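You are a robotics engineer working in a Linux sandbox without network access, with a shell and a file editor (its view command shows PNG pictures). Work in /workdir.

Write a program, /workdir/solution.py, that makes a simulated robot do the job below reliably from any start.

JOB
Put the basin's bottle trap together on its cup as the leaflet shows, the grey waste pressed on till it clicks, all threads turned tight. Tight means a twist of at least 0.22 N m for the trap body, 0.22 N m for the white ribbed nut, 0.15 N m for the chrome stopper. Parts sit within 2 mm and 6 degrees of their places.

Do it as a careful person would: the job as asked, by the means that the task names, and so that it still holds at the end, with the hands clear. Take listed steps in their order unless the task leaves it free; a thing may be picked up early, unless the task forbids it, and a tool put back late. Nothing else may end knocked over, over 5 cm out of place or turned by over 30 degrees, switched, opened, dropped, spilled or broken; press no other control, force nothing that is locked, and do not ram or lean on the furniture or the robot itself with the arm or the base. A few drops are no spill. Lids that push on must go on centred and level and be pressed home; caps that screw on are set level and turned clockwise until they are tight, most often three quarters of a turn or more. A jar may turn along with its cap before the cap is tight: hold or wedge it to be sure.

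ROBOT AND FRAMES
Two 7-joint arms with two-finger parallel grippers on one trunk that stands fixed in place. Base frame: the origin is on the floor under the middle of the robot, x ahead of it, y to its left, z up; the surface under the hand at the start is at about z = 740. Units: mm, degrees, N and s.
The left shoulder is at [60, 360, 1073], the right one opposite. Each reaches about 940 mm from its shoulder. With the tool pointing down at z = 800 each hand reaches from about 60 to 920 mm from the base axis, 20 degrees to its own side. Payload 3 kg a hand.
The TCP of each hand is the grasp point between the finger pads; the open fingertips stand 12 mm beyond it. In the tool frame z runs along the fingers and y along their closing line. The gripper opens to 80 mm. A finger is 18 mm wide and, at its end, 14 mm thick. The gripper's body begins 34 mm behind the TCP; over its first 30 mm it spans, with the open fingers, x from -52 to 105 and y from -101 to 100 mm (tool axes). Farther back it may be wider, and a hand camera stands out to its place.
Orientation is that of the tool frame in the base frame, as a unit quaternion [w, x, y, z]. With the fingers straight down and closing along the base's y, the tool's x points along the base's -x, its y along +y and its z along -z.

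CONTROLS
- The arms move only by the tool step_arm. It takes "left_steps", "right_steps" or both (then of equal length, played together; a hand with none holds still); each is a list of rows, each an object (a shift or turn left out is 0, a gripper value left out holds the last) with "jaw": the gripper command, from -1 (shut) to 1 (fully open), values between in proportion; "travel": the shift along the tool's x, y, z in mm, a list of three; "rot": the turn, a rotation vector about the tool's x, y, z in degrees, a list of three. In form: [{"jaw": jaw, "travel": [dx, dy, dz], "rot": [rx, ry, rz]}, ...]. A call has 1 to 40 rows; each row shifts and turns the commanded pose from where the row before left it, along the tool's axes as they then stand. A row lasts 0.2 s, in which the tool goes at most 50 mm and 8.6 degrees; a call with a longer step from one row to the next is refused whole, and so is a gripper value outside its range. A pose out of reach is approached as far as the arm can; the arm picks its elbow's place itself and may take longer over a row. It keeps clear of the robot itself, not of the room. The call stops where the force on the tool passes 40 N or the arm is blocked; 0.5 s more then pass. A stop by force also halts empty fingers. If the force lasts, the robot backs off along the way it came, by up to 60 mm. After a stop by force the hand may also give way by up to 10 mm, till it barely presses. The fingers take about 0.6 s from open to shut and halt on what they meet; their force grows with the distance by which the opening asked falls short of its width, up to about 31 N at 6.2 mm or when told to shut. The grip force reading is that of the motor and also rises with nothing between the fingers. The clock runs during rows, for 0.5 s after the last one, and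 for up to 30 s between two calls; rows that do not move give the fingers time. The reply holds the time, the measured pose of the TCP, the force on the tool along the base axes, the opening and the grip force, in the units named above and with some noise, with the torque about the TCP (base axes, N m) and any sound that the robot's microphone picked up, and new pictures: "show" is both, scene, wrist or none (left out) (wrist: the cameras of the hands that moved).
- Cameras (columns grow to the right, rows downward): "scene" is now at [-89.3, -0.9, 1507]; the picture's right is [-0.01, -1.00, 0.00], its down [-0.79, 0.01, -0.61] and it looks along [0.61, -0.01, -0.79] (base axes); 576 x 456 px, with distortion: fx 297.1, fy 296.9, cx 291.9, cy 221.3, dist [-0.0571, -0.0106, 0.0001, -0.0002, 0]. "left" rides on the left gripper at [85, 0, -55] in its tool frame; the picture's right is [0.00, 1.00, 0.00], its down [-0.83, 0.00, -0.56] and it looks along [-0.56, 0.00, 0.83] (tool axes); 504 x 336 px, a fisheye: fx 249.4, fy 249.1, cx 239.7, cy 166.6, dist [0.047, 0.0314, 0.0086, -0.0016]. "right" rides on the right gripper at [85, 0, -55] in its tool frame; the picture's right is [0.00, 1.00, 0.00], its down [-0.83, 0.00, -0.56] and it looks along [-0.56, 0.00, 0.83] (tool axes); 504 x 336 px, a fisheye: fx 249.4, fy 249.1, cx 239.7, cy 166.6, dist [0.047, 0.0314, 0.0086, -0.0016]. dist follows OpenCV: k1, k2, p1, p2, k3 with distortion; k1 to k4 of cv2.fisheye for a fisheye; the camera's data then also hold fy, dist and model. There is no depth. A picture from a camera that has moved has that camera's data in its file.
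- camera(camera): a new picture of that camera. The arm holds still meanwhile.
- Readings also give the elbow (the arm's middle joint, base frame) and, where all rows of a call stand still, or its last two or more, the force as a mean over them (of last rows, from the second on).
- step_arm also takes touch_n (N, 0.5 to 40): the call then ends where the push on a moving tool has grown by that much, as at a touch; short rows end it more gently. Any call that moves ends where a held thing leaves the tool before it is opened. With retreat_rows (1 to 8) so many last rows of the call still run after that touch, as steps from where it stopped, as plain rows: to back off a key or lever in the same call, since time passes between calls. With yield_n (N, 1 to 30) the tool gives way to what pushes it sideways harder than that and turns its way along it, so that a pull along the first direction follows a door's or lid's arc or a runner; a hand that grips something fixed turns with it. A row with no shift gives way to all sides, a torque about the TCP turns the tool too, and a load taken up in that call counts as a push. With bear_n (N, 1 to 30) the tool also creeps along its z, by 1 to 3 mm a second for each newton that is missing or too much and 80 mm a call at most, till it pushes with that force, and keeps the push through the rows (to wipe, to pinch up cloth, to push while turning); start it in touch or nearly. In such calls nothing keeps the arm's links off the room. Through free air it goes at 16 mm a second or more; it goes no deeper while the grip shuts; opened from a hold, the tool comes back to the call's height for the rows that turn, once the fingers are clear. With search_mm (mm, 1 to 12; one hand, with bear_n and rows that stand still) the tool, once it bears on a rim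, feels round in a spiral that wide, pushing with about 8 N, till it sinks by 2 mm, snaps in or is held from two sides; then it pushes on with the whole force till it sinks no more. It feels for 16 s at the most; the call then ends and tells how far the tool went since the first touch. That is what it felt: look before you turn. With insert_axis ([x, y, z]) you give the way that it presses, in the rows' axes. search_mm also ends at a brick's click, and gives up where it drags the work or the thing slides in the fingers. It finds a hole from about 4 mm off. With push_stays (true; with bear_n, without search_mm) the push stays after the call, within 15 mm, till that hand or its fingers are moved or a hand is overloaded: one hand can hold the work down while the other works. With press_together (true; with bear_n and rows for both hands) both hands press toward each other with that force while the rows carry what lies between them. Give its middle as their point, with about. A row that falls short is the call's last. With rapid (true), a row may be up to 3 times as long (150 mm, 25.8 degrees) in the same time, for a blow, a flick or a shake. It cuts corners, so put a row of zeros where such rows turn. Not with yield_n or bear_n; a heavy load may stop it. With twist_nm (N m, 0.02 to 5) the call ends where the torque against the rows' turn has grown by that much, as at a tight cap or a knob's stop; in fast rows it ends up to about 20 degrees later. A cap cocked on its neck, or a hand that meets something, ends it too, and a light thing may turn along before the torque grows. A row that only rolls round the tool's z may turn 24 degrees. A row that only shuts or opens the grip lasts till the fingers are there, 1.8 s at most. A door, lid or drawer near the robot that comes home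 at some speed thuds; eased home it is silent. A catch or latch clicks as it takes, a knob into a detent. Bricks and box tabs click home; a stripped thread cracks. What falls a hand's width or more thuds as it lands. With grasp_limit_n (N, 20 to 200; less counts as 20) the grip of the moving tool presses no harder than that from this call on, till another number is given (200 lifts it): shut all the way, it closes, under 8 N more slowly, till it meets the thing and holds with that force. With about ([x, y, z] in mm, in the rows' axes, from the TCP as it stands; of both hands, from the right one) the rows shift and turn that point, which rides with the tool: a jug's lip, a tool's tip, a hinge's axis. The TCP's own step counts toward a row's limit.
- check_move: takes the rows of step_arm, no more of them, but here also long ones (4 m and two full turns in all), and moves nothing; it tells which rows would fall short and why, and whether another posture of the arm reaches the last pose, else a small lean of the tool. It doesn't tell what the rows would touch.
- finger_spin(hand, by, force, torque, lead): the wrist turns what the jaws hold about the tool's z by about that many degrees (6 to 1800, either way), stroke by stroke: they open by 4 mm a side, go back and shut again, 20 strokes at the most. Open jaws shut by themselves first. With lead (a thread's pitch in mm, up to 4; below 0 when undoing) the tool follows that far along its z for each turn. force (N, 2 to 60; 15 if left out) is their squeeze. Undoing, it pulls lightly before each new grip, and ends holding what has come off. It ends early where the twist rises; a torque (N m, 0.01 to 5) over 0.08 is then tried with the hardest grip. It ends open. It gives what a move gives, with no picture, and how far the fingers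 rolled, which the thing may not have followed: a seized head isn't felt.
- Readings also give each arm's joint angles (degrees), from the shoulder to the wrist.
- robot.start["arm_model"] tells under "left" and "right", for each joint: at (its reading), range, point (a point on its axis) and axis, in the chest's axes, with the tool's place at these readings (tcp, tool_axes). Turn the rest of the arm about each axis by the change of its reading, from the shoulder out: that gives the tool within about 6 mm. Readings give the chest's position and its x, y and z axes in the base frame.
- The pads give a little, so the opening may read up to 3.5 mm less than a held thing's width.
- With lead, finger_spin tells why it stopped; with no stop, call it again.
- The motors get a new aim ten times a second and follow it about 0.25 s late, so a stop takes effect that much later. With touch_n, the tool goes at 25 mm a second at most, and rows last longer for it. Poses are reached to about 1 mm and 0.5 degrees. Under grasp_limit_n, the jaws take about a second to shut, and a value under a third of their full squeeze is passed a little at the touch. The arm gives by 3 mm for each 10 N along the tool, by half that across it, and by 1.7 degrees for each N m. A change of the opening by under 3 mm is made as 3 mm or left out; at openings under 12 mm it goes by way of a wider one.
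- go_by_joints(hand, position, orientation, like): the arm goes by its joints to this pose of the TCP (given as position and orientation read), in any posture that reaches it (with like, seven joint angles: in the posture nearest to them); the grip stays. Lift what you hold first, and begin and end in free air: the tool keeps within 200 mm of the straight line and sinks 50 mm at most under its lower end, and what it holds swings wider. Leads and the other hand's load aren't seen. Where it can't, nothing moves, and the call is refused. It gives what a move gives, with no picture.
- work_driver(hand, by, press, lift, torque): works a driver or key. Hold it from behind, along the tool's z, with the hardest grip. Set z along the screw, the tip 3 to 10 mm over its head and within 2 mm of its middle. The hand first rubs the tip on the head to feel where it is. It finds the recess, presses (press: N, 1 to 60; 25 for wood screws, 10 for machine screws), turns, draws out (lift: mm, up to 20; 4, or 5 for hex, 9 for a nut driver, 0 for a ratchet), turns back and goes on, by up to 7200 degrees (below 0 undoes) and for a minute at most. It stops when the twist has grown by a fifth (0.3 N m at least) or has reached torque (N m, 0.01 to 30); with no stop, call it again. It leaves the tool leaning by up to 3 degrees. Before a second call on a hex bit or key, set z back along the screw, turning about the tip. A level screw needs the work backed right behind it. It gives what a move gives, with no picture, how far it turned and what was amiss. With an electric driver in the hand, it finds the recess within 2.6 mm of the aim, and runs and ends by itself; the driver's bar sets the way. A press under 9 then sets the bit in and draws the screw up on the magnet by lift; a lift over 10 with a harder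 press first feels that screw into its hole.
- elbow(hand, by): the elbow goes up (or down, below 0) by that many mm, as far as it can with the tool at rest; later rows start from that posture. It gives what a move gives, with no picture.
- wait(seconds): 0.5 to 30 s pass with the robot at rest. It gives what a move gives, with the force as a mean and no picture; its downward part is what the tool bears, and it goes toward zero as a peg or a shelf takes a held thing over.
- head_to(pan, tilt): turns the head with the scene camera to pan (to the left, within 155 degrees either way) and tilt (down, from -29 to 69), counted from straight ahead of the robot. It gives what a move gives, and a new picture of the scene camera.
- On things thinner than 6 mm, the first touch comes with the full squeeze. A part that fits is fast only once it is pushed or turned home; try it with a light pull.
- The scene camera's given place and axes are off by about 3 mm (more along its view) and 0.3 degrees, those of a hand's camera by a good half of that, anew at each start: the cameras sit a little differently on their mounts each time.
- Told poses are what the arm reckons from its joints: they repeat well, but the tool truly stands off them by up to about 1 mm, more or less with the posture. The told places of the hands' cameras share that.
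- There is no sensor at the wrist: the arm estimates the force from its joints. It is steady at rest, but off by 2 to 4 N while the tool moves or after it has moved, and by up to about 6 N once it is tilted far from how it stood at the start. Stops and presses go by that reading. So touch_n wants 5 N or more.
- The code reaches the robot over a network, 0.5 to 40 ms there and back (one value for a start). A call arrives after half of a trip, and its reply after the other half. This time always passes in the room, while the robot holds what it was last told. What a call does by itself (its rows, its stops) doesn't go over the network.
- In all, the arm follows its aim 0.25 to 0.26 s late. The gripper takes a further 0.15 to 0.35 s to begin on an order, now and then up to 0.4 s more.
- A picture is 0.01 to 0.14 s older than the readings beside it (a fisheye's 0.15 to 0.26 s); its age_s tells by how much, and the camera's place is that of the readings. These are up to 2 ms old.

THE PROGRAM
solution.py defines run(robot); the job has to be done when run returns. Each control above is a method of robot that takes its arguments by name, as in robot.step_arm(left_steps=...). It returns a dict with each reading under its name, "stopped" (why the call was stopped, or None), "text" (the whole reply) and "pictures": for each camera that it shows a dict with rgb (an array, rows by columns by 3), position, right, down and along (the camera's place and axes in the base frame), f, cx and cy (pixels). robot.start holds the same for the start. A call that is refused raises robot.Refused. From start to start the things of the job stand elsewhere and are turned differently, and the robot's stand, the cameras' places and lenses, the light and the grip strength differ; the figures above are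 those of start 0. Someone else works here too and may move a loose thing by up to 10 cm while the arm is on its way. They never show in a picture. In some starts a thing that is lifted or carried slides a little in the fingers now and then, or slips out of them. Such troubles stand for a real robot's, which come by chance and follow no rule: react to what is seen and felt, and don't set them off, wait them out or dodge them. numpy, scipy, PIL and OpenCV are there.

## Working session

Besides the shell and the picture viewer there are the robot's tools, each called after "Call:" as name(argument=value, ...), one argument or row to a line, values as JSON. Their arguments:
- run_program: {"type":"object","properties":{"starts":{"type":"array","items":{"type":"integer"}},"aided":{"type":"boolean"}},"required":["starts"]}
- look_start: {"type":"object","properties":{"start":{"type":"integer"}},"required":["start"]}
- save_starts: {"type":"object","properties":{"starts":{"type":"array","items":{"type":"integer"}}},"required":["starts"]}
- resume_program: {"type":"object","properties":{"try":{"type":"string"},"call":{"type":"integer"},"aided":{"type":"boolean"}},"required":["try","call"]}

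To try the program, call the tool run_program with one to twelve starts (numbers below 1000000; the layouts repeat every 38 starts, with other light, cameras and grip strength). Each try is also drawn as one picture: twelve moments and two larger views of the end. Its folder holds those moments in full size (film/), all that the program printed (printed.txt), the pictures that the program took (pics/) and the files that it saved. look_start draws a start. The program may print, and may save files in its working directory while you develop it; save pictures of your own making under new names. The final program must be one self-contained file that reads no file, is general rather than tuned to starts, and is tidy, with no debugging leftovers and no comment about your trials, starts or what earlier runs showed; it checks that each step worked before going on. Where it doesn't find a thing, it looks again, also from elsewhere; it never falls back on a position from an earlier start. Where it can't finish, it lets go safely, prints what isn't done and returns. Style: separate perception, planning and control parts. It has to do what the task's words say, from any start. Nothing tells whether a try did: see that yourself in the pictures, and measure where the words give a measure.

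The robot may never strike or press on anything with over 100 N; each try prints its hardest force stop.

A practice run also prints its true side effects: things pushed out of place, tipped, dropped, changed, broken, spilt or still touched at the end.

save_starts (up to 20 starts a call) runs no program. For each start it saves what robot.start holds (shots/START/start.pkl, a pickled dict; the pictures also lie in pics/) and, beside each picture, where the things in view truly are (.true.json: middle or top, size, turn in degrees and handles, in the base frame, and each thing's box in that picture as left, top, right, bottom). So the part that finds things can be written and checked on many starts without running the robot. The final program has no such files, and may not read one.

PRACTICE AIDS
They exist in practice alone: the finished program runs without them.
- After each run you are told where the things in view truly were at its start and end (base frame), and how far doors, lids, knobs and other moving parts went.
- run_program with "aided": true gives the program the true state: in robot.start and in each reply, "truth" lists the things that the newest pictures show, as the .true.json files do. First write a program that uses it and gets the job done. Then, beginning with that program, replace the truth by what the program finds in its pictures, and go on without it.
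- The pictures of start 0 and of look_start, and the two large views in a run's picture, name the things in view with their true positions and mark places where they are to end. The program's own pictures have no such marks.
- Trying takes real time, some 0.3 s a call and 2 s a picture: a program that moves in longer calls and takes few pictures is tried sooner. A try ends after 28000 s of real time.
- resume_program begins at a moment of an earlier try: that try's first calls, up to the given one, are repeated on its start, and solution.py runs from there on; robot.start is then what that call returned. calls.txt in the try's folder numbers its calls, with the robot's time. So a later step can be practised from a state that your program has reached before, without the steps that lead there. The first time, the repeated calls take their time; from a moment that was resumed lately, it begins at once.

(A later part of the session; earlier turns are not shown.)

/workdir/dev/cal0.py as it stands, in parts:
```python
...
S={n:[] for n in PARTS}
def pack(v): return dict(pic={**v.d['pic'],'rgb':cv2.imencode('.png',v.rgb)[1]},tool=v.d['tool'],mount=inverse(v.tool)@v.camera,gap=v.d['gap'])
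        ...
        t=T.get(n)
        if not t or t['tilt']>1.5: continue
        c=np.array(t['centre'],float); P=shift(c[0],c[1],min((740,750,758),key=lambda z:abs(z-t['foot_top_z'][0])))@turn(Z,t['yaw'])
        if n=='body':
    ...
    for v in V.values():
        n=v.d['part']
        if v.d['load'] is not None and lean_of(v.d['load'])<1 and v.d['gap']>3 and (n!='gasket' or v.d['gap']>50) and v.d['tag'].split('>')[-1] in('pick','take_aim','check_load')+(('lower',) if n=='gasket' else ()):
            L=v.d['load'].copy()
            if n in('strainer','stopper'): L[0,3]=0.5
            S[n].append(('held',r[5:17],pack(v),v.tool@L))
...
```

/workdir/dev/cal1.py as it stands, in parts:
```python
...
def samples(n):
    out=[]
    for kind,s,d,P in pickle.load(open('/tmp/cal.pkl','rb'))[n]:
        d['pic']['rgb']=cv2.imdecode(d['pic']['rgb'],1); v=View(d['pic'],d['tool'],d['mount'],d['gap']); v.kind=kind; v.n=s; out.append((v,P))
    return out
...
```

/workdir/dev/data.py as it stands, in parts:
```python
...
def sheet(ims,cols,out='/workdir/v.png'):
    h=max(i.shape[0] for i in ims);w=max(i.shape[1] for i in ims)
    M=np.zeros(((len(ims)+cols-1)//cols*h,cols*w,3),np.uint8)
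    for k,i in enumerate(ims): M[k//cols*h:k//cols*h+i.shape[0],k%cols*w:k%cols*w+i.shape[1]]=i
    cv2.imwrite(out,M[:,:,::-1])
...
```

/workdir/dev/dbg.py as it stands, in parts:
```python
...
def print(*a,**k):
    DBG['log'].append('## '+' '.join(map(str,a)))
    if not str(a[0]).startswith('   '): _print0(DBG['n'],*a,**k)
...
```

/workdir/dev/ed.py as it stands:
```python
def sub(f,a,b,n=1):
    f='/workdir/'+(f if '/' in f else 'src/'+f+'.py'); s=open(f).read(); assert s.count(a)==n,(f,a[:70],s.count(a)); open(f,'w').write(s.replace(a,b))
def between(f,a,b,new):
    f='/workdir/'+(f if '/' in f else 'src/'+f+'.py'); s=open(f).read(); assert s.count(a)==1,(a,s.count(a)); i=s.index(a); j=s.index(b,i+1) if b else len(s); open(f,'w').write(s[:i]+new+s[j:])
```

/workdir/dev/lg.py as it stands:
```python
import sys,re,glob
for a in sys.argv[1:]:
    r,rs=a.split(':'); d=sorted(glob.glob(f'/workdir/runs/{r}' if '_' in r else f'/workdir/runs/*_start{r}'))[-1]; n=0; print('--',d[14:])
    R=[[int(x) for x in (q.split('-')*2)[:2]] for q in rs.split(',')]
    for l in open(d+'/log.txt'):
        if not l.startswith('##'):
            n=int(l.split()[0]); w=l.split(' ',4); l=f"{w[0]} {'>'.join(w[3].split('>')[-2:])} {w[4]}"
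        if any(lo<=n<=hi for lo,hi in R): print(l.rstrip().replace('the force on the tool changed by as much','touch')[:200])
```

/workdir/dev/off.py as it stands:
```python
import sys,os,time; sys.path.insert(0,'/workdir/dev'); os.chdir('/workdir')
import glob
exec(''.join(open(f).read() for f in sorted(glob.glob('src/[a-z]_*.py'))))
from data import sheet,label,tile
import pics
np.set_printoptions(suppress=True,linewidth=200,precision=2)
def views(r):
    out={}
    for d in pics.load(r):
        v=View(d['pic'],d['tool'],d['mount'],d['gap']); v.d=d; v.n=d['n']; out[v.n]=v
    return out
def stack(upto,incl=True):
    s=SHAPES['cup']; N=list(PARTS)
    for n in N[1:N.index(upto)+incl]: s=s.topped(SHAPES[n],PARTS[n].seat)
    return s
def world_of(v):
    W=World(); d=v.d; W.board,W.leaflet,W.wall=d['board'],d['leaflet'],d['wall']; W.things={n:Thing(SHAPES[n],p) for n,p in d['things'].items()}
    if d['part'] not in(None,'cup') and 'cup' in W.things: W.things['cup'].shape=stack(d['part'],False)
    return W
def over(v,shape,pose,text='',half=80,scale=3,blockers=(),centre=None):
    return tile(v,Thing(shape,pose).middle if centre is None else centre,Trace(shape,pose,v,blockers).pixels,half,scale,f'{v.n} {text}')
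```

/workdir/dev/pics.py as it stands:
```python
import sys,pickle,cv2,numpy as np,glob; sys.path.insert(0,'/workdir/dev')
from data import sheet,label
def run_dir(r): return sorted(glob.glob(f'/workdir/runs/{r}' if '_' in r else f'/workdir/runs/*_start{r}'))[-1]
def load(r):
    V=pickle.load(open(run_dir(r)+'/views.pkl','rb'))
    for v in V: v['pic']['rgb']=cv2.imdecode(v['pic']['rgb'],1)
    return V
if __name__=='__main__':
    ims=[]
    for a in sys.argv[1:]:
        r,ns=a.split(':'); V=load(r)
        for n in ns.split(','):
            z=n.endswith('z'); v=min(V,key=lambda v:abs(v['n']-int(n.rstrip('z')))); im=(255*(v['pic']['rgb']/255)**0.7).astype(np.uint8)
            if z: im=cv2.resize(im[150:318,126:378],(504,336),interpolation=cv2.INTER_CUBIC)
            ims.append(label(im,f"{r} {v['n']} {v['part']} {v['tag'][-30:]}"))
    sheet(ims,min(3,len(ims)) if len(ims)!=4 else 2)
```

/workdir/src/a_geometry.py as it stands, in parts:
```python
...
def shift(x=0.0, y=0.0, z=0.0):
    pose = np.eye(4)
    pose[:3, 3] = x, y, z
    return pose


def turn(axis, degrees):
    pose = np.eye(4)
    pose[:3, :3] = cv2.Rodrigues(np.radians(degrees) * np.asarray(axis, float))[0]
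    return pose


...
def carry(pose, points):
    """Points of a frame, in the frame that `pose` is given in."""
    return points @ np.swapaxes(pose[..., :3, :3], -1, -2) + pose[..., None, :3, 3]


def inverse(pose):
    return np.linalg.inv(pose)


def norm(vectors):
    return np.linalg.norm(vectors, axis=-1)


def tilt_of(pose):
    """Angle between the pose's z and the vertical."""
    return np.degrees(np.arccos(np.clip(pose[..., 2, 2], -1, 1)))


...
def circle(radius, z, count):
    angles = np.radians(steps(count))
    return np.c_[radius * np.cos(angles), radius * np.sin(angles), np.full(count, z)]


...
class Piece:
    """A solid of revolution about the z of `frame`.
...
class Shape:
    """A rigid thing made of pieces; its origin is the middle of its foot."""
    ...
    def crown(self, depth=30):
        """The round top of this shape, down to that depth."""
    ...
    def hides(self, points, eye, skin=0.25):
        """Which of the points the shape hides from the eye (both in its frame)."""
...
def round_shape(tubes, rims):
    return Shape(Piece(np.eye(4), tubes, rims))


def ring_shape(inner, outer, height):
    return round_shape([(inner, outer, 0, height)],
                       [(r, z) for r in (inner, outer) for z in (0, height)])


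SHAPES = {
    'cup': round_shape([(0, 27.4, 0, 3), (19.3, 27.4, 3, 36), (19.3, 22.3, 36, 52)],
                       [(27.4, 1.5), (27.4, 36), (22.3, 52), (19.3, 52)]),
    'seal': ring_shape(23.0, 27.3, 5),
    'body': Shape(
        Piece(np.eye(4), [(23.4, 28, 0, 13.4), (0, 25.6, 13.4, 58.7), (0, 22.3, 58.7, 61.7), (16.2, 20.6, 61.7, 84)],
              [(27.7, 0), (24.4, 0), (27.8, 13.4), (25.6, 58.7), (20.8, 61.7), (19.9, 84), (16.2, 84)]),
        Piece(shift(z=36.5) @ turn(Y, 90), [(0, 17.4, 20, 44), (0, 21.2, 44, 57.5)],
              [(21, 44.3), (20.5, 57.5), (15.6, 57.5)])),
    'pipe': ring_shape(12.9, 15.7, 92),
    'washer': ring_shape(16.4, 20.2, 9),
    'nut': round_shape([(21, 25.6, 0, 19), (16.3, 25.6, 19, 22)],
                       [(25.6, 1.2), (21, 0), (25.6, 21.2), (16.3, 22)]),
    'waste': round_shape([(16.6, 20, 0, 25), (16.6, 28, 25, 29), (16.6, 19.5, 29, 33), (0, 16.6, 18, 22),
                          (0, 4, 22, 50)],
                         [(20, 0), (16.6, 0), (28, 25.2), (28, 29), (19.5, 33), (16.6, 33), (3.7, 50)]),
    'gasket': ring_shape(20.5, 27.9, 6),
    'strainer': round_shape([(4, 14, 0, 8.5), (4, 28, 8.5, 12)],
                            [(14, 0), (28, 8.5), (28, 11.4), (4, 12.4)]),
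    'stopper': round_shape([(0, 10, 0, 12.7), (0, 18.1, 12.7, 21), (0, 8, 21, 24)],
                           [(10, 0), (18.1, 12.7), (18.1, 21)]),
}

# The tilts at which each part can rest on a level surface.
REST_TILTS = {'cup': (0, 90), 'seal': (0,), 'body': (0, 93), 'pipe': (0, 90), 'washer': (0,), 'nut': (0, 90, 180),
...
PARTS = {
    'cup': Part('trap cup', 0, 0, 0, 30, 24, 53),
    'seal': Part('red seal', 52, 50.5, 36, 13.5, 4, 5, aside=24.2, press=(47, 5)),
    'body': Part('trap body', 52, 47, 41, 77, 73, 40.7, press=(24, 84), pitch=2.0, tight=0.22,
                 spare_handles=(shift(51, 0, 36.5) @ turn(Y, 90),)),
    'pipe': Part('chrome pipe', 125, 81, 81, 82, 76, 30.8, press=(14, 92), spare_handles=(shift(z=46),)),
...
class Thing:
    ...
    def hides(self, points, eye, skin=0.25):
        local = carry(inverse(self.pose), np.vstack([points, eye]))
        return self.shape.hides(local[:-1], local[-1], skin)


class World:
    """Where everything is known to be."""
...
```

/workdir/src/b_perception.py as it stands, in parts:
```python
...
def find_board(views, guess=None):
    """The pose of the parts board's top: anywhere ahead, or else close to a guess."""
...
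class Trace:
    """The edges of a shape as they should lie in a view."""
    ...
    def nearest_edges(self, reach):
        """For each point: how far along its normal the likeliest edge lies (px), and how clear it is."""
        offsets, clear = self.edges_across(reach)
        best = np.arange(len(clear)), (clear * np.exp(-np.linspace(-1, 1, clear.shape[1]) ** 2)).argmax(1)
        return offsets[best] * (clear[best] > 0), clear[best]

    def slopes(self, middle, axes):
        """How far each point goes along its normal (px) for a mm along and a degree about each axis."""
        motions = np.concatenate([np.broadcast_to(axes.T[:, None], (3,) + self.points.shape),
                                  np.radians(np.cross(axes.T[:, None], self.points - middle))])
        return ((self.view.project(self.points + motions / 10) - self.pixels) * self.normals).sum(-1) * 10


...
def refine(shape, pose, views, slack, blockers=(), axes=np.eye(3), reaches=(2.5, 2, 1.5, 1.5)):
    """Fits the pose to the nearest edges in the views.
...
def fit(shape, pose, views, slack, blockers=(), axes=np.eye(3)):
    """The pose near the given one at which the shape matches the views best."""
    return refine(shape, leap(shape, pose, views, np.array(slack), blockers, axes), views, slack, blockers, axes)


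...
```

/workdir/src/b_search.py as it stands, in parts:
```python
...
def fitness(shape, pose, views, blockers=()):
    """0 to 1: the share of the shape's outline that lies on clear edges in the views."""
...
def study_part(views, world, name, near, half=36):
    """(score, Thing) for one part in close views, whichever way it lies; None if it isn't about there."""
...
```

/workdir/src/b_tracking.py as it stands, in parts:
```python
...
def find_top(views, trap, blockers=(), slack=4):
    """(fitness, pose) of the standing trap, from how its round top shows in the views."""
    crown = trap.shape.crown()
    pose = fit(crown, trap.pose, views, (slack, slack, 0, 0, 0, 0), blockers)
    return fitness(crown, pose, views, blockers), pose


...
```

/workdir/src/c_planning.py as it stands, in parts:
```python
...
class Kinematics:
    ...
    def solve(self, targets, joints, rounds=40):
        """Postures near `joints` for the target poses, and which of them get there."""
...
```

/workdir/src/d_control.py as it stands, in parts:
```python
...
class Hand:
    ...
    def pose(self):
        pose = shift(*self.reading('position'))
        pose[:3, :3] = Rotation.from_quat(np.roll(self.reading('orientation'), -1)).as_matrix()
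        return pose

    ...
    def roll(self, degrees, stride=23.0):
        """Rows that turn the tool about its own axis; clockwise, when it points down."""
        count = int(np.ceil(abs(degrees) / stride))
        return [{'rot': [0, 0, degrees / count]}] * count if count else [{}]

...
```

View /workdir/v.png

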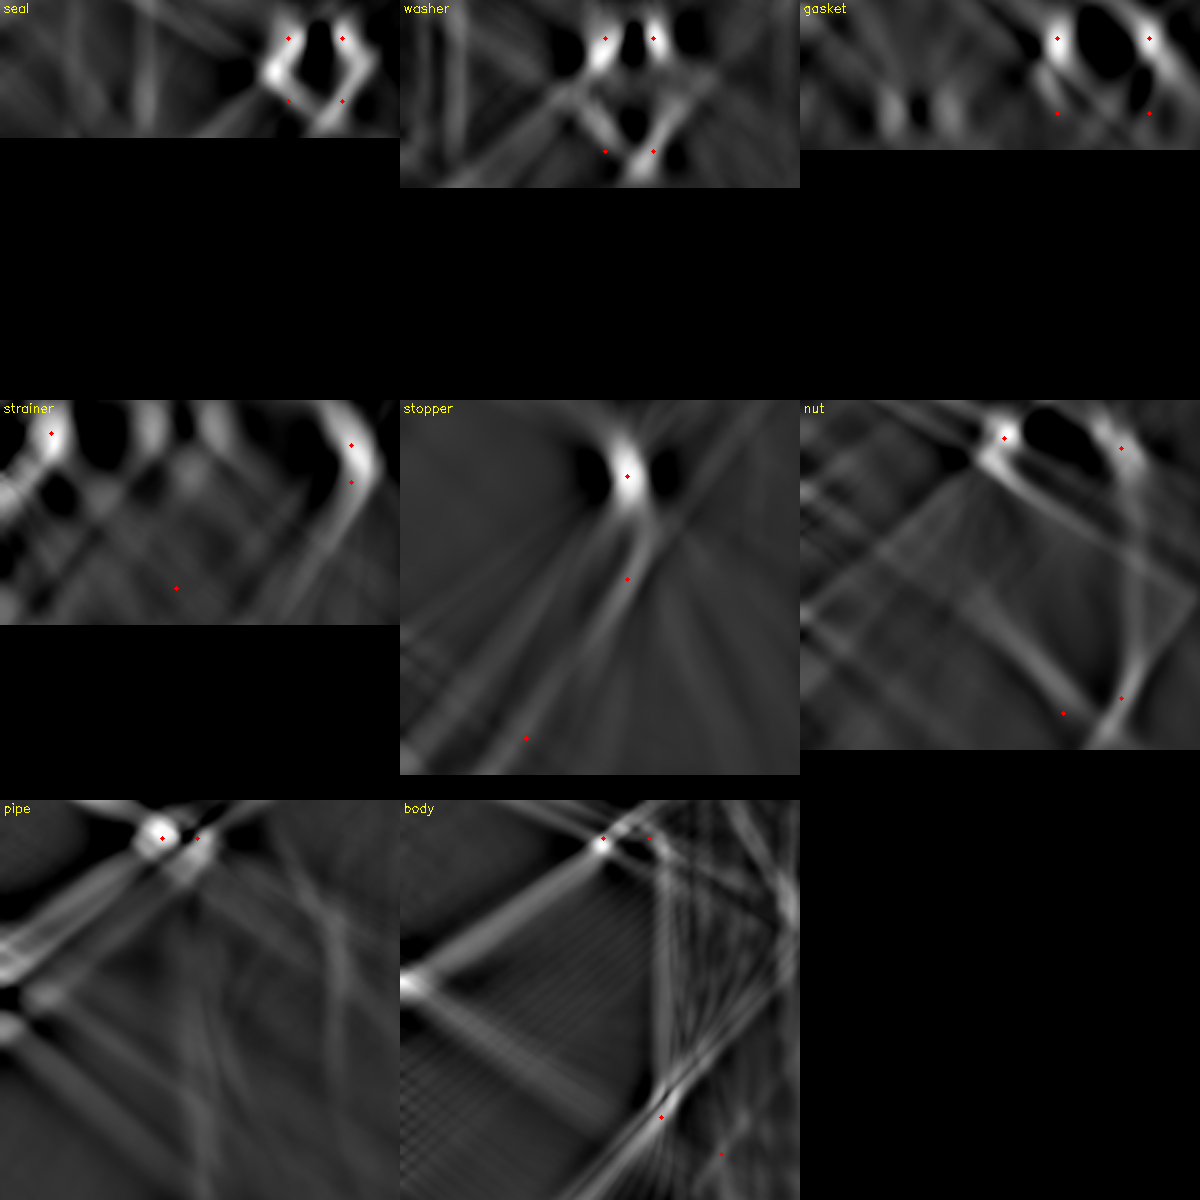

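```bash
cd /workdir && export OMP_NUM_THREADS=1 OPENBLAS_NUM_THREADS=1 && cp -r src dev/src_045 && PYTHONPATH=dev python - <<'E'
from ed import sub
sub('a_geometry',"first = np.maximum(np.minimum(enter, leave), 0)","first = np.maximum(np.minimum(enter, leave), 1.6 / norm(way))     # edges are rounded off")
E
cat > dev/cal2.py <<'E'
__name__='x'; exec(open('dev/cal1.py').read())
for n in sys.argv[1:]:
    sh=SHAPES[n]; pc=sh.pieces[0]; R=np.array(pc.rims,float); R0=R.copy(); S=samples(n); K=len(R); Ps=[P for _,P in S]; acc=np.zeros((len(S),3))
    for it,reach in enumerate((2.5,2,2,1.5,1.5,1.5)):
        H=np.eye(2*K)*2.; g=-2*(R-R0).ravel(); back=[]; clearsum=np.zeros((K,2)); res={'rest':[], 'held':[]}
        for i,(v,_) in enumerate(S):
            P=Ps[i]; J=[];W=[];O=[]
            for k,(r,z) in enumerate(R):
                class One:
                    def outline(self,eye):
                        p=circle(r,z,48); w=(np.roll(p,-1,0)-np.roll(p,1,0))/2; m=~sh.hides(p,eye); return p[m],w[m]
                t=Trace(One(),P,v)
                if len(t.points)<2: continue
                off,cl=t.nearest_edges(reach); sl=t.slopes(P[:3,3],P[:3,:3])[:3]; loc=carry(inverse(P),t.points); j=np.zeros((len(off),2*K+3))
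                j[:,2*k]=(sl[0]*loc[:,0]+sl[1]*loc[:,1])/r; j[:,2*k+1]=sl[2]; j[:,-3:]=sl.T
                J.append(j);O.append(off);W.append(cl*t.lengths/8/(1+(2*off/reach)**2)*(3 if v.kind=='held' else 1)); clearsum[k]+=[(cl*t.lengths).sum(),t.lengths.sum()]
            J=np.vstack(J);W=np.concatenate(W);O=np.concatenate(O); M=J.T*W@J; b=J.T*W@O; pr=np.diag([1,1,25.])
            C=np.linalg.inv(M[-3:,-3:]+pr); b3=b[-3:]-pr@acc[i]; B=M[:-3,-3:]
            H+=M[:-3,:-3]-B@C@B.T; g+=b[:-3]-B@C@b3; back.append((C,b3,B))
        d=np.linalg.solve(H,g); R+=d.reshape(-1,2)
        for i,(C,b3,B) in enumerate(back): e=C@(b3-B.T@d); acc[i]+=e; Ps[i]=Ps[i]@shift(*e)
    print(n,' '.join(f"({a[0]},{a[1]})->({b[0]:.2f},{b[1]:.2f}) c{c[0]/max(c[1],1):.2f} n{c[1]/len(S):.0f};" for a,b,c in zip(R0,R,clearsum)))
    held=np.array([(inverse(v.tool)@P)[:3,3] for (v,_),P in zip(S,Ps) if v.kind=='held']); print('   held',held.mean(0),held.std(0), 'dz',acc[[v.kind=='held' for v,_ in S],2].mean().round(2))
E
time python dev/cal2.py cup seal washer gasket strainer stopper nut pipe waste
```

```text
cup (27.4,1.5)->(26.96,2.26) c0.91 n79; (27.4,36.0)->(26.78,37.00) c0.81 n154; (22.3,52.0)->(22.46,51.55) c0.69 n207; (19.3,52.0)->(19.34,52.49) c0.95 n178;
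   held [ 0.5  -0.   30.33] [0.33 0.14 0.25] dz 0.1
seal (23.0,0.0)->(23.48,0.77) c0.83 n86; (23.0,5.0)->(23.04,4.36) c0.92 n187; (27.3,0.0)->(27.34,0.51) c0.80 n115; (27.3,5.0)->(27.49,4.98) c0.88 n226;
   held [ -0.02 -24.34  13.86] [0.17 0.14 0.27] dz -0.01
washer (16.4,0.0)->(16.76,1.05) c0.72 n59; (16.4,9.0)->(16.41,8.09) c0.92 n131; (20.2,0.0)->(20.24,0.31) c0.82 n86; (20.2,9.0)->(20.29,9.19) c0.86 n166;
   held [ -0.36 -17.29  16.14] [0.4  0.08 0.35] dz 0.01
gasket (20.5,0.0)->(20.61,1.17) c0.66 n94; (20.5,6.0)->(20.61,5.53) c0.85 n172; (27.9,0.0)->(28.26,0.94) c0.62 n117; (27.9,6.0)->(27.94,6.07) c0.78 n232;
   held [-0.49  0.19 12.52] [0. 0. 0.] dz 0.19
strainer (14.0,0.0)->(14.00,0.00) c0.00 n0; (28.0,8.5)->(28.37,9.09) c0.92 n124; (28.0,11.4)->(28.64,10.58) c0.88 n235; (4.0,12.4)->(4.25,12.54) c0.95 n36;
   held [-0.03 -0.7  15.97] [0.81 0.04 0.12] dz -0.07
stopper (10.0,0.0)->(9.84,0.25) c0.90 n11; (18.1,12.7)->(17.85,12.44) c0.74 n66; (18.1,21.0)->(18.11,21.12) c0.94 n155;
   held [ 0.75  0.07 22.01] [0.04 0.02 0.01] dz 0.27
nut (25.6,1.2)->(25.63,1.62) c0.89 n105; (21.0,0.0)->(21.16,1.99) c0.87 n55; (25.6,21.2)->(25.56,21.53) c0.81 n225; (16.3,22.0)->(16.38,22.56) c0.96 n153;
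   held [ 0.52 -0.02 26.11] [0.33 0.09 0.41] dz 0.16
pipe (12.9,0.0)->(12.90,0.00) c0.00 n0; (12.9,92.0)->(13.26,92.40) c0.98 n112; (15.7,0.0)->(15.86,1.16) c0.53 n57; (15.7,92.0)->(16.02,91.66) c0.88 n136;
   held [-0.03  0.03 82.26] [0.46 0.07 0.29] dz 0.13
waste (20.0,0.0)->(20.57,1.05) c0.56 n52; (16.6,0.0)->(16.60,0.00) c0.00 n0; (28.0,25.2)->(27.86,25.43) c0.72 n107; (28.0,29.0)->(28.07,29.12) c0.82 n236; (19.5,33.0)->(19.73,32.82) c0.68 n165; (16.6,33.0)->(16.49,33.31) c0.94 n137; (3.7,50.0)->(3.23,50.42) c0.84 n31;
   held [ 0.29 -0.02 28.91] [0.1  0.06 0.52] dz 0.1
real	0m11.830s
user	0m10.882s
sys	0m0.823s
```

```bash
cd /workdir && export OMP_NUM_THREADS=1 OPENBLAS_NUM_THREADS=1 && PYTHONPATH=dev python - <<'E'
from ed import sub,between
between('a_geometry',"def ring_shape(","# The tilts at which",'''SHAPES = {
    'cup': round_shape([(0, 27.1, 0, 3), (19.3, 27.1, 3, 36), (19.3, 22.4, 36, 52)],
                       [(27, 2.1), (26.9, 36.7), (22.45, 51.5), (19.35, 52.4)]),
    'seal': round_shape([(23, 27.4, 0, 5)], [(23.45, 0.7), (23.05, 4.3), (27.35, 0.5), (27.5, 4.9)]),
    'body': Shape(
        Piece(np.eye(4), [(23.4, 28, 0, 13.4), (0, 25.6, 13.4, 58.7), (0, 22.3, 58.7, 61.7), (16.2, 20.6, 61.7, 84)],
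              [(27.7, 0), (24.4, 0), (27.8, 13.4), (25.6, 58.7), (20.8, 61.7), (19.9, 84), (16.2, 84)]),
        Piece(shift(z=36.5) @ turn(Y, 90), [(0, 17.4, 20, 44), (0, 21.2, 44, 57.5)],
              [(21, 44.3), (20.5, 57.5), (15.6, 57.5)])),
    'pipe': round_shape([(13.2, 15.8, 0, 92)], [(13.25, 0), (13.25, 92.3), (15.9, 0.8), (16, 91.6)]),
    'washer': round_shape([(16.4, 20.3, 0, 9)], [(16.75, 1), (16.4, 8.1), (20.25, 0.3), (20.3, 9.1)]),
    'nut': round_shape([(21, 25.6, 0, 19), (16.3, 25.6, 19, 22)],
                       [(25.6, 1.5), (21.1, 1.5), (25.55, 21.4), (16.4, 19), (16.4, 22.45)]),
    'waste': round_shape([(16.5, 20.4, 0, 25), (16.5, 28, 25, 29), (16.5, 19.7, 29, 33), (0, 16.5, 18, 22),
                          (0, 4, 22, 50)],
                         [(20.5, 0.9), (16.6, 0), (27.9, 25.3), (28.05, 29), (19.7, 32.7), (16.5, 33.2), (3.3, 50.3)]),
    'gasket': round_shape([(20.6, 28, 0, 6)], [(20.6, 1.1), (20.6, 5.5), (28.2, 0.9), (27.95, 6)]),
    'strainer': round_shape([(4.2, 14, 0, 8.8), (4.2, 28.4, 8.8, 10.8), (4.2, 20, 10.8, 12)],
                            [(14, 0), (28.4, 9), (28.6, 10.5), (4.25, 12.4)]),
    'stopper': round_shape([(0, 10, 0, 12.5), (0, 18.1, 12.5, 21), (0, 8, 21, 24)],
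                           [(9.85, 0.2), (17.9, 12.4), (18.1, 21)]),
}

''')
s=open('dev/cal0.py').read()
s=s.replace("        if not t or t['tilt']>1.5: continue\n","""        if t and n=='body':
            W=World(); W.board=find_board(V[1:8],find_board(V[:1])); W.wall=900; r=study_part(L[-2:],W,n,np.array(t['centre'],float))
            if r and tilt_of(r[1].pose)<1: S[n]+=[('rest',s,pack(v),r[1].pose) for v in L[-2:]]
            continue
        if not t or t['tilt']>1.5: continue
""")
open('dev/cal0.py','w').write(s)
E
grep -n ring_shape src/*.py; python dev/cal0.py; python dev/cal2.py body nut strainer cup
```

```text
{'cup': (76, 18), 'seal': (76, 20), 'body': (0, 16), 'pipe': (72, 14), 'washer': (42, 11), 'nut': (40, 10), 'waste': (56, 4), 'gasket': (76, 1), 'strainer': (58, 2), 'stopper': (72, 2)}
body (27.7,0.0)->(28.45,1.51) c0.94 n133; (24.4,0.0)->(24.40,0.00) c0.00 n0; (27.8,13.4)->(27.93,14.23) c0.84 n156; (25.6,58.7)->(25.65,58.73) c0.48 n150; (20.8,61.7)->(21.55,62.67) c0.95 n117; (19.9,84.0)->(20.50,83.70) c0.55 n234; (16.2,84.0)->(16.19,83.42) c0.84 n208;
   held [-0.34 -0.01 77.15] [0.31 0.05 0.38] dz 0.01
nut (25.6,1.5)->(25.61,1.77) c0.89 n105; (21.1,1.5)->(21.05,2.21) c0.86 n55; (25.55,21.4)->(25.53,21.64) c0.81 n225; (16.4,19.0)->(17.22,18.82) c0.52 n46; (16.4,22.45)->(16.36,22.67) c0.96 n153;
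   held [ 0.62 -0.02 26.15] [0.32 0.09 0.39] dz 0.12
strainer (14.0,0.0)->(14.00,0.00) c0.00 n0; (28.4,9.0)->(28.77,10.38) c0.89 n241; (28.6,10.5)->(28.83,10.51) c0.89 n242; (4.25,12.4)->(4.31,12.57) c0.98 n37;
   held [ 2.52  0.2  15.61] [0.06 0.02 0.05] dz 0.29
cup (27.0,2.1)->(27.06,2.56) c0.91 n106; (26.9,36.7)->(26.68,36.99) c0.81 n152; (22.45,51.5)->(22.45,51.56) c0.69 n207; (19.35,52.4)->(19.33,52.53) c0.95 n178;
   held [ 0.55  0.   30.35] [0.34 0.14 0.25] dz 0.07
```

```bash
cd /workdir && export OMP_NUM_THREADS=1 OPENBLAS_NUM_THREADS=1 && python - <<'E'
s=open('dev/cal0.py').read()
i=s.index("        if t and n=='body':"); j=s.index("        if not t or t['tilt']>1.5")
s=s[:i]+s[j:]
s=s.replace("        n=v.d['part']\n","""        n=v.d['part']
        if n=='body' and v.d['load'] is None and v.d['tag'].endswith('pick') and tilt_of(v.d['things']['body'])<1:
            S[n]+=[('rest',r,pack(u),v.d['things']['body']) for u in [u for u in V.values() if u.n<=v.n][-3:]]
""")
open('dev/cal0.py','w').write(s)
E
python dev/cal0.py; python dev/cal2.py body
cat > /tmp/a.py <<'E'
exec(open('dev/off.py').read())
V=views('18'); ims=[]
for n,x in ((581,0.5),(581,1.5),(585,2.5)):
    v=V[n]; name=v.d['part']; L=v.d['load'].copy(); L[0,3]=x; P=v.tool@L
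    ims.append(over(v,SHAPES[name],P,name,half=76,scale=3))
for v in V.values():
    if v.d['part']=='stopper' and v.d['tag'].endswith('take_aim') and v.n<640:
        W=world_of(v); t=W.things['cup']; s,P=find_top([v],t,[Thing(SHAPES['stopper'],v.tool@v.d['load'])]); print(v.n,s,P[:2,3],t.pose[:2,3])
        ims.append(over(v,t.shape.crown(),P,'top',half=76,scale=3,centre=P[:3,3]+194*Z))
sheet(ims,3)
E
python /tmp/a.py; python dev/lg.py 18:627-640 | cut -c1-170
```

```text
{'cup': (76, 18), 'seal': (76, 20), 'body': (33, 16), 'pipe': (72, 14), 'washer': (42, 11), 'nut': (40, 10), 'waste': (56, 4), 'gasket': (76, 1), 'strainer': (58, 2), 'stopper': (72, 2)}
body (27.7,0.0)->(28.41,1.63) c0.90 n102; (24.4,0.0)->(24.40,0.00) c0.00 n0; (27.8,13.4)->(27.96,14.35) c0.78 n116; (25.6,58.7)->(25.59,58.67) c0.68 n135; (20.8,61.7)->(21.54,62.66) c0.88 n100; (19.9,84.0)->(20.49,83.75) c0.67 n189; (16.2,84.0)->(16.20,83.39) c0.90 n157;
   held [-0.29 -0.01 77.11] [0.31 0.05 0.38] dz 0.06
627 0.6168422871790427 [694.79  65.83] [694.55  66.64]
639 0.1840222391045373 [696.43  67.55] [694.72  65.28]
-- 045_start18
627 take_aim>look l [709.1 109.5 995.1] F[-1.3 -1.2 1.1] Tz-0.11 g35.2/31 q90 |stopper [709, 110] z[973, 997] t0 y64 |cup [695, 68] z[750, 802] t0 y115
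## find_load d[ 3.3 -0.  -2.5] at[ 3.6 -0.  19.7] lean 2.7 fit 0.55
## find_top 0.51 at[694.7  65.3] d[ 0.2 -1.4]
628 take_aim>move l [694.4 67.5 995.1] F[0.5 -0.5 -1.4] Tz-0.06 g35.2/31 q94
629 align>move l [697.7 72.0 987.9] F[1.4 -1.0 -0.3] Tz0.0 g35.2/31 q95
630 bring_over>align l [695.6 67.3 977.5] F[0.9 -0.1 -0.2] Tz0.02 g35.2/31 q96
631 align>move l [696.9 73.1 987.4] F[1.3 -1.8 -1.5] Tz-0.02 g35.2/31 q95
632 bring_over>align l [694.5 67.7 978.0] F[-0.1 -1.8 0.2] Tz0.0 g35.2/31 q96
633 align>move l [697.1 73.1 987.1] F[0.3 -1.6 -0.4] Tz0.07 g35.2/31 q95
634 bring_over>align l [695.7 67.9 977.9] F[0.0 0.2 0.9] Tz-0.12 g35.2/31 q96
##    aligned 2 [0.2  0.08] [0.4 0.6]
635 press>feel l [695.5 68.4 973.5] F[-1.2 0.1 0.9] Tz-0.02 g35.2/31 q96 STOP touch
##    landed stopper 1.6 [-0.   0.6]
636 rise>move l [695.0 68.6 992.6] F[-1.0 -0.9 -2.5] Tz0.0 g35.2/31 q96
637 travel>swing l [709.4 110.6 1034.6] F[0.8 -2.1 -2.2] Tz0.02 g35.2/31 q92
638 swing>move l [708.9 110.9 994.6] F[1.3 -0.3 -2.8] Tz0.12 g35.2/31 q92
639 take_aim>look l [709.0 110.7 994.7] F[1.5 -0.1 -3.2] Tz0.09 g35.2/31 q92 |stopper [710, 112] z[973, 997] t0 y64 |cup [710, 112] z[771, 823] t0 y115
## find_load d[-0.  0.  0.] at[ 3.5 -0.  19.7] lean 2.7 fit 0.43
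## find_top 0.16 at[694.1  68.7] d[-0.6  3.5]
640 travel>swing l [666.8 17.2 1060.7] F[-0.7 -0.7 -3.3] Tz0.08 g35.2/31 q97
```

View /workdir/v.png

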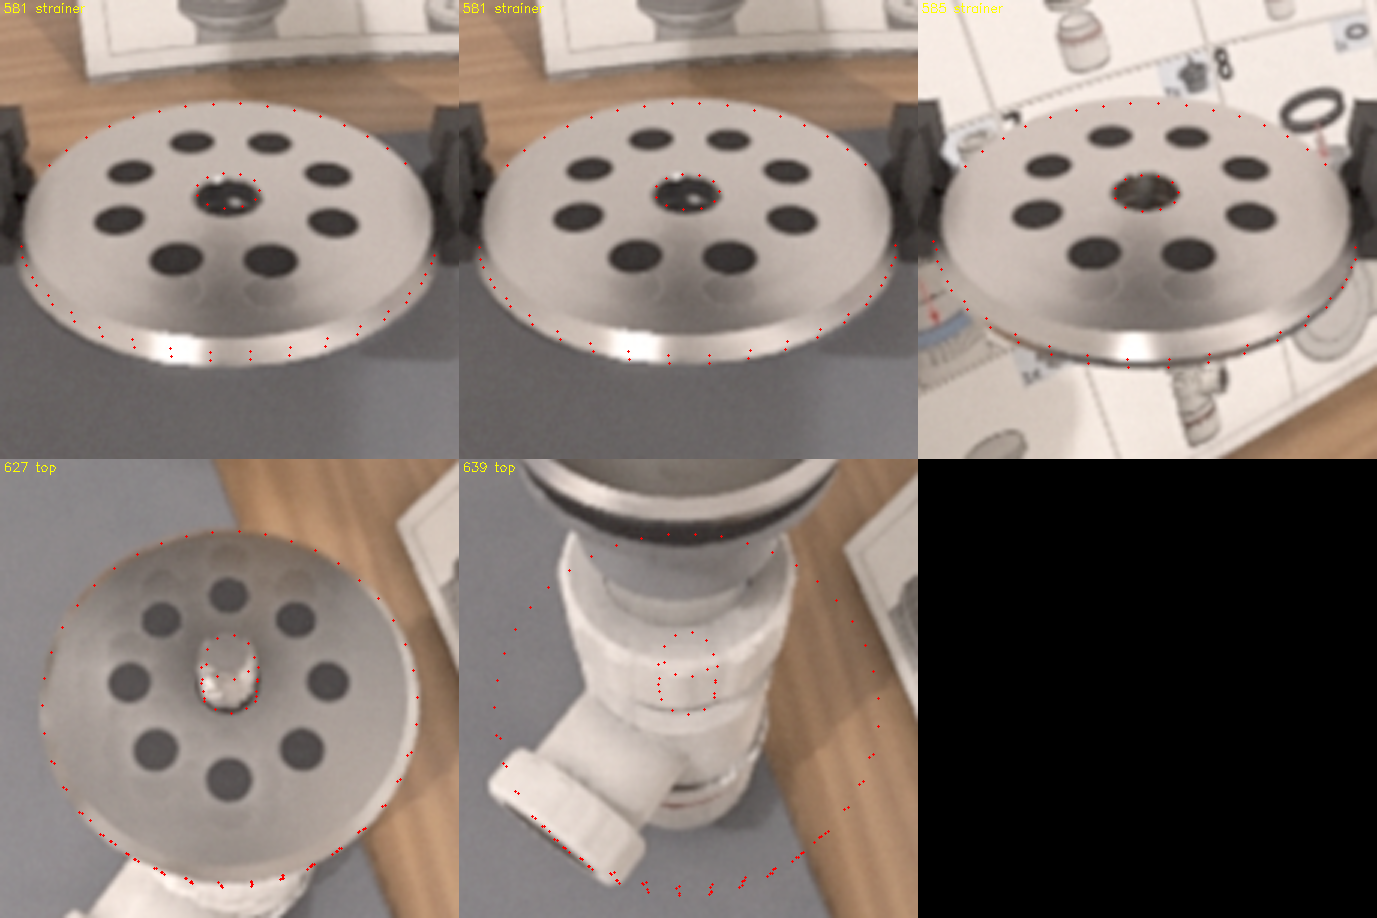

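```bash
cd /workdir && export OMP_NUM_THREADS=1 OPENBLAS_NUM_THREADS=1 && PYTHONPATH=dev python - <<'E'
from ed import sub,between
sub('a_geometry',"[(27.7, 0), (24.4, 0), (27.8, 13.4), (25.6, 58.7), (20.8, 61.7), (19.9, 84), (16.2, 84)]","[(28.3, 1.4), (24.4, 0), (27.95, 14.2), (25.6, 58.6), (21.5, 62.5), (20.5, 83.7), (16.2, 83.4)]")
sub('a_geometry',"[(23.4, 28, 0, 13.4), (0, 25.6, 13.4, 58.7), (0, 22.3, 58.7, 61.7), (16.2, 20.6, 61.7, 84)]","[(23.4, 28.2, 0, 14.2), (0, 25.6, 14.2, 58.6), (0, 22, 58.6, 62.5), (16.2, 20.6, 62.5, 84)]")
sub('a_geometry',"(4.2, 28.4, 8.8, 10.8), (4.2, 20, 10.8, 12)]","(4.2, 28.6, 8.8, 10.6), (4.2, 27, 10.6, 12)]")
sub('a_geometry',"(28.4, 9), (28.6, 10.5), (4.25, 12.4)","(28.8, 9.6), (27.3, 11.7), (4.3, 12.4)")
sub('a_geometry',"(25.55, 21.4), (16.4, 19), (16.4, 22.45)","(25.55, 21.4), (16.4, 22.45)")
E
python dev/cal2.py strainer
cat > dev/t_load.py <<'E'
__name__='x'; exec(open('dev/cal1.py').read())
for n in PARTS:
    A=[];B=[];F=[]
    for v,P in samples(n):
        if v.kind!='held': continue
        L=inverse(v.tool)@P; L[0,3]=0; L[1,3]=-PARTS[n].aside; P=v.tool@L
        a=inverse(v.tool)@fit(SHAPES[n],P,[v],(2,0.3*bool(PARTS[n].aside),0,0,0,4*(n=='body')),axes=v.tool[:3,:3]); A.append(a[:2,3]); F.append(fitness(SHAPES[n],v.tool@a,[v]))
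        b=inverse(v.tool)@fit(SHAPES[n],v.tool@a,[v],(4,0.3,4,2 if PARTS[n].aside else 0.5,6,4*(n=='body')),axes=v.tool[:3,:3]); B.append([*(b-a)[:3,3],*np.degrees(b-a)[:2,2],fitness(SHAPES[n],v.tool@b,[v])/F[-1]])
    print(n,'xy',np.mean(A,0),np.std(A,0),'fit %.2f-%.2f'%(min(F),max(F)),'loose',np.mean(B,0),'max',abs(np.array(B)).max(0))
E
python dev/t_load.py
```

```text
strainer (14.0,0.0)->(14.00,0.00) c0.00 n0; (28.8,9.6)->(28.83,9.75) c0.90 n218; (27.3,11.7)->(27.05,12.45) c0.79 n229; (4.3,12.4)->(4.35,12.17) c0.98 n37;
   held [ 1.65  0.12 16.03] [0.09 0.   0.07] dz -0.13
cup xy [0.16 0.  ] [0.37 0.  ] fit 0.47-0.65 loose [ 0.25 -0.02 -0.17 -0.04  0.01  1.06] max [0.66 0.23 0.47 0.67 0.52 1.13]
seal xy [ -0.06 -24.36] [0.29 0.18] fit 0.61-0.80 loose [-0.02  0.02 -0.04  0.21 -0.1   1.04] max [0.35 0.14 0.47 0.5  1.28 1.24]
body xy [-0.37 -0.  ] [0.32 0.  ] fit 0.54-0.75 loose [ 0.17  0.03  0.   -0.15 -0.04  1.04] max [0.75 0.32 0.97 0.49 0.24 1.12]
pipe xy [-0.34 -0.  ] [0.69 0.  ] fit 0.47-0.78 loose [ 0.14 -0.25 -0.42  0.26  0.17  1.14] max [1.27 1.19 1.12 0.72 0.76 1.46]
washer xy [ -0.37 -17.33] [0.39 0.1 ] fit 0.59-0.78 loose [ 0.06  0.04 -0.09  0.01 -0.13  1.02] max [0.78 0.26 0.5  1.37 1.3  1.11]
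nut xy [0.24 0.  ] [0.45 0.  ] fit 0.51-0.70 loose [ 0.31 -0.02 -0.42  0.3  -0.02  1.1 ] max [0.78 0.16 0.88 0.63 0.23 1.19]
waste xy [ 0.03 -0.  ] [0.2 0. ] fit 0.46-0.66 loose [ 0.5  -0.02 -0.34 -0.16  0.02  1.03] max [0.78 0.13 0.58 0.18 0.14 1.05]
gasket xy [-0.82  0.  ] [0. 0.] fit 0.49-0.49 loose [-0.3   0.14  0.18  0.58 -0.14  1.04] max [0.3  0.14 0.18 0.58 0.14 1.04]
strainer xy [1.31 0.  ] [0.02 0.  ] fit 0.54-0.61 loose [ 0.25  0.05 -0.28  0.15  0.33  1.06] max [0.58 0.06 0.55 0.24 0.4  1.1 ]
stopper xy [0.36 0.  ] [0.02 0.  ] fit 0.40-0.50 loose [ 3.52  0.01 -2.73 -2.64 -0.05  1.38] max [3.83 0.01 2.87 3.03 0.09 1.4 ]
```

```bash
cd /workdir && export OMP_NUM_THREADS=1 OPENBLAS_NUM_THREADS=1 && cat > /tmp/a.py <<'E'
__name__='x'; exec(open('dev/cal1.py').read())
V=views('18'); ims=[]; sh=SHAPES['stopper']
for n in (624,627):
    v=V[n]; L=V[624].d['load'].copy(); L[0,3]=0.36; P=v.tool@L
    ims.append(over(v,sh,P,'',half=50,scale=4.5))
v=V[627]; P=fit(sh,v.tool@L,[v],(4,.3,4,.5,6,0),axes=v.tool[:3,:3]); ims.append(over(v,sh,P,'loose',half=50,scale=4.5))
S=[(v,P) for v,P in samples('stopper') if v.kind=='rest']; S.sort(key=lambda s:((s[0].eye-s[1][:3,3])/norm(s[0].eye-s[1][:3,3]))[2])
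for v,P in S[:3]: ims.append(over(v,sh,refine(sh,P,[v],(1,1,0,0,0,0)),'',half=37,scale=6))
sheet(ims,3)
E
python /tmp/a.py
```

```text
(no output)
```

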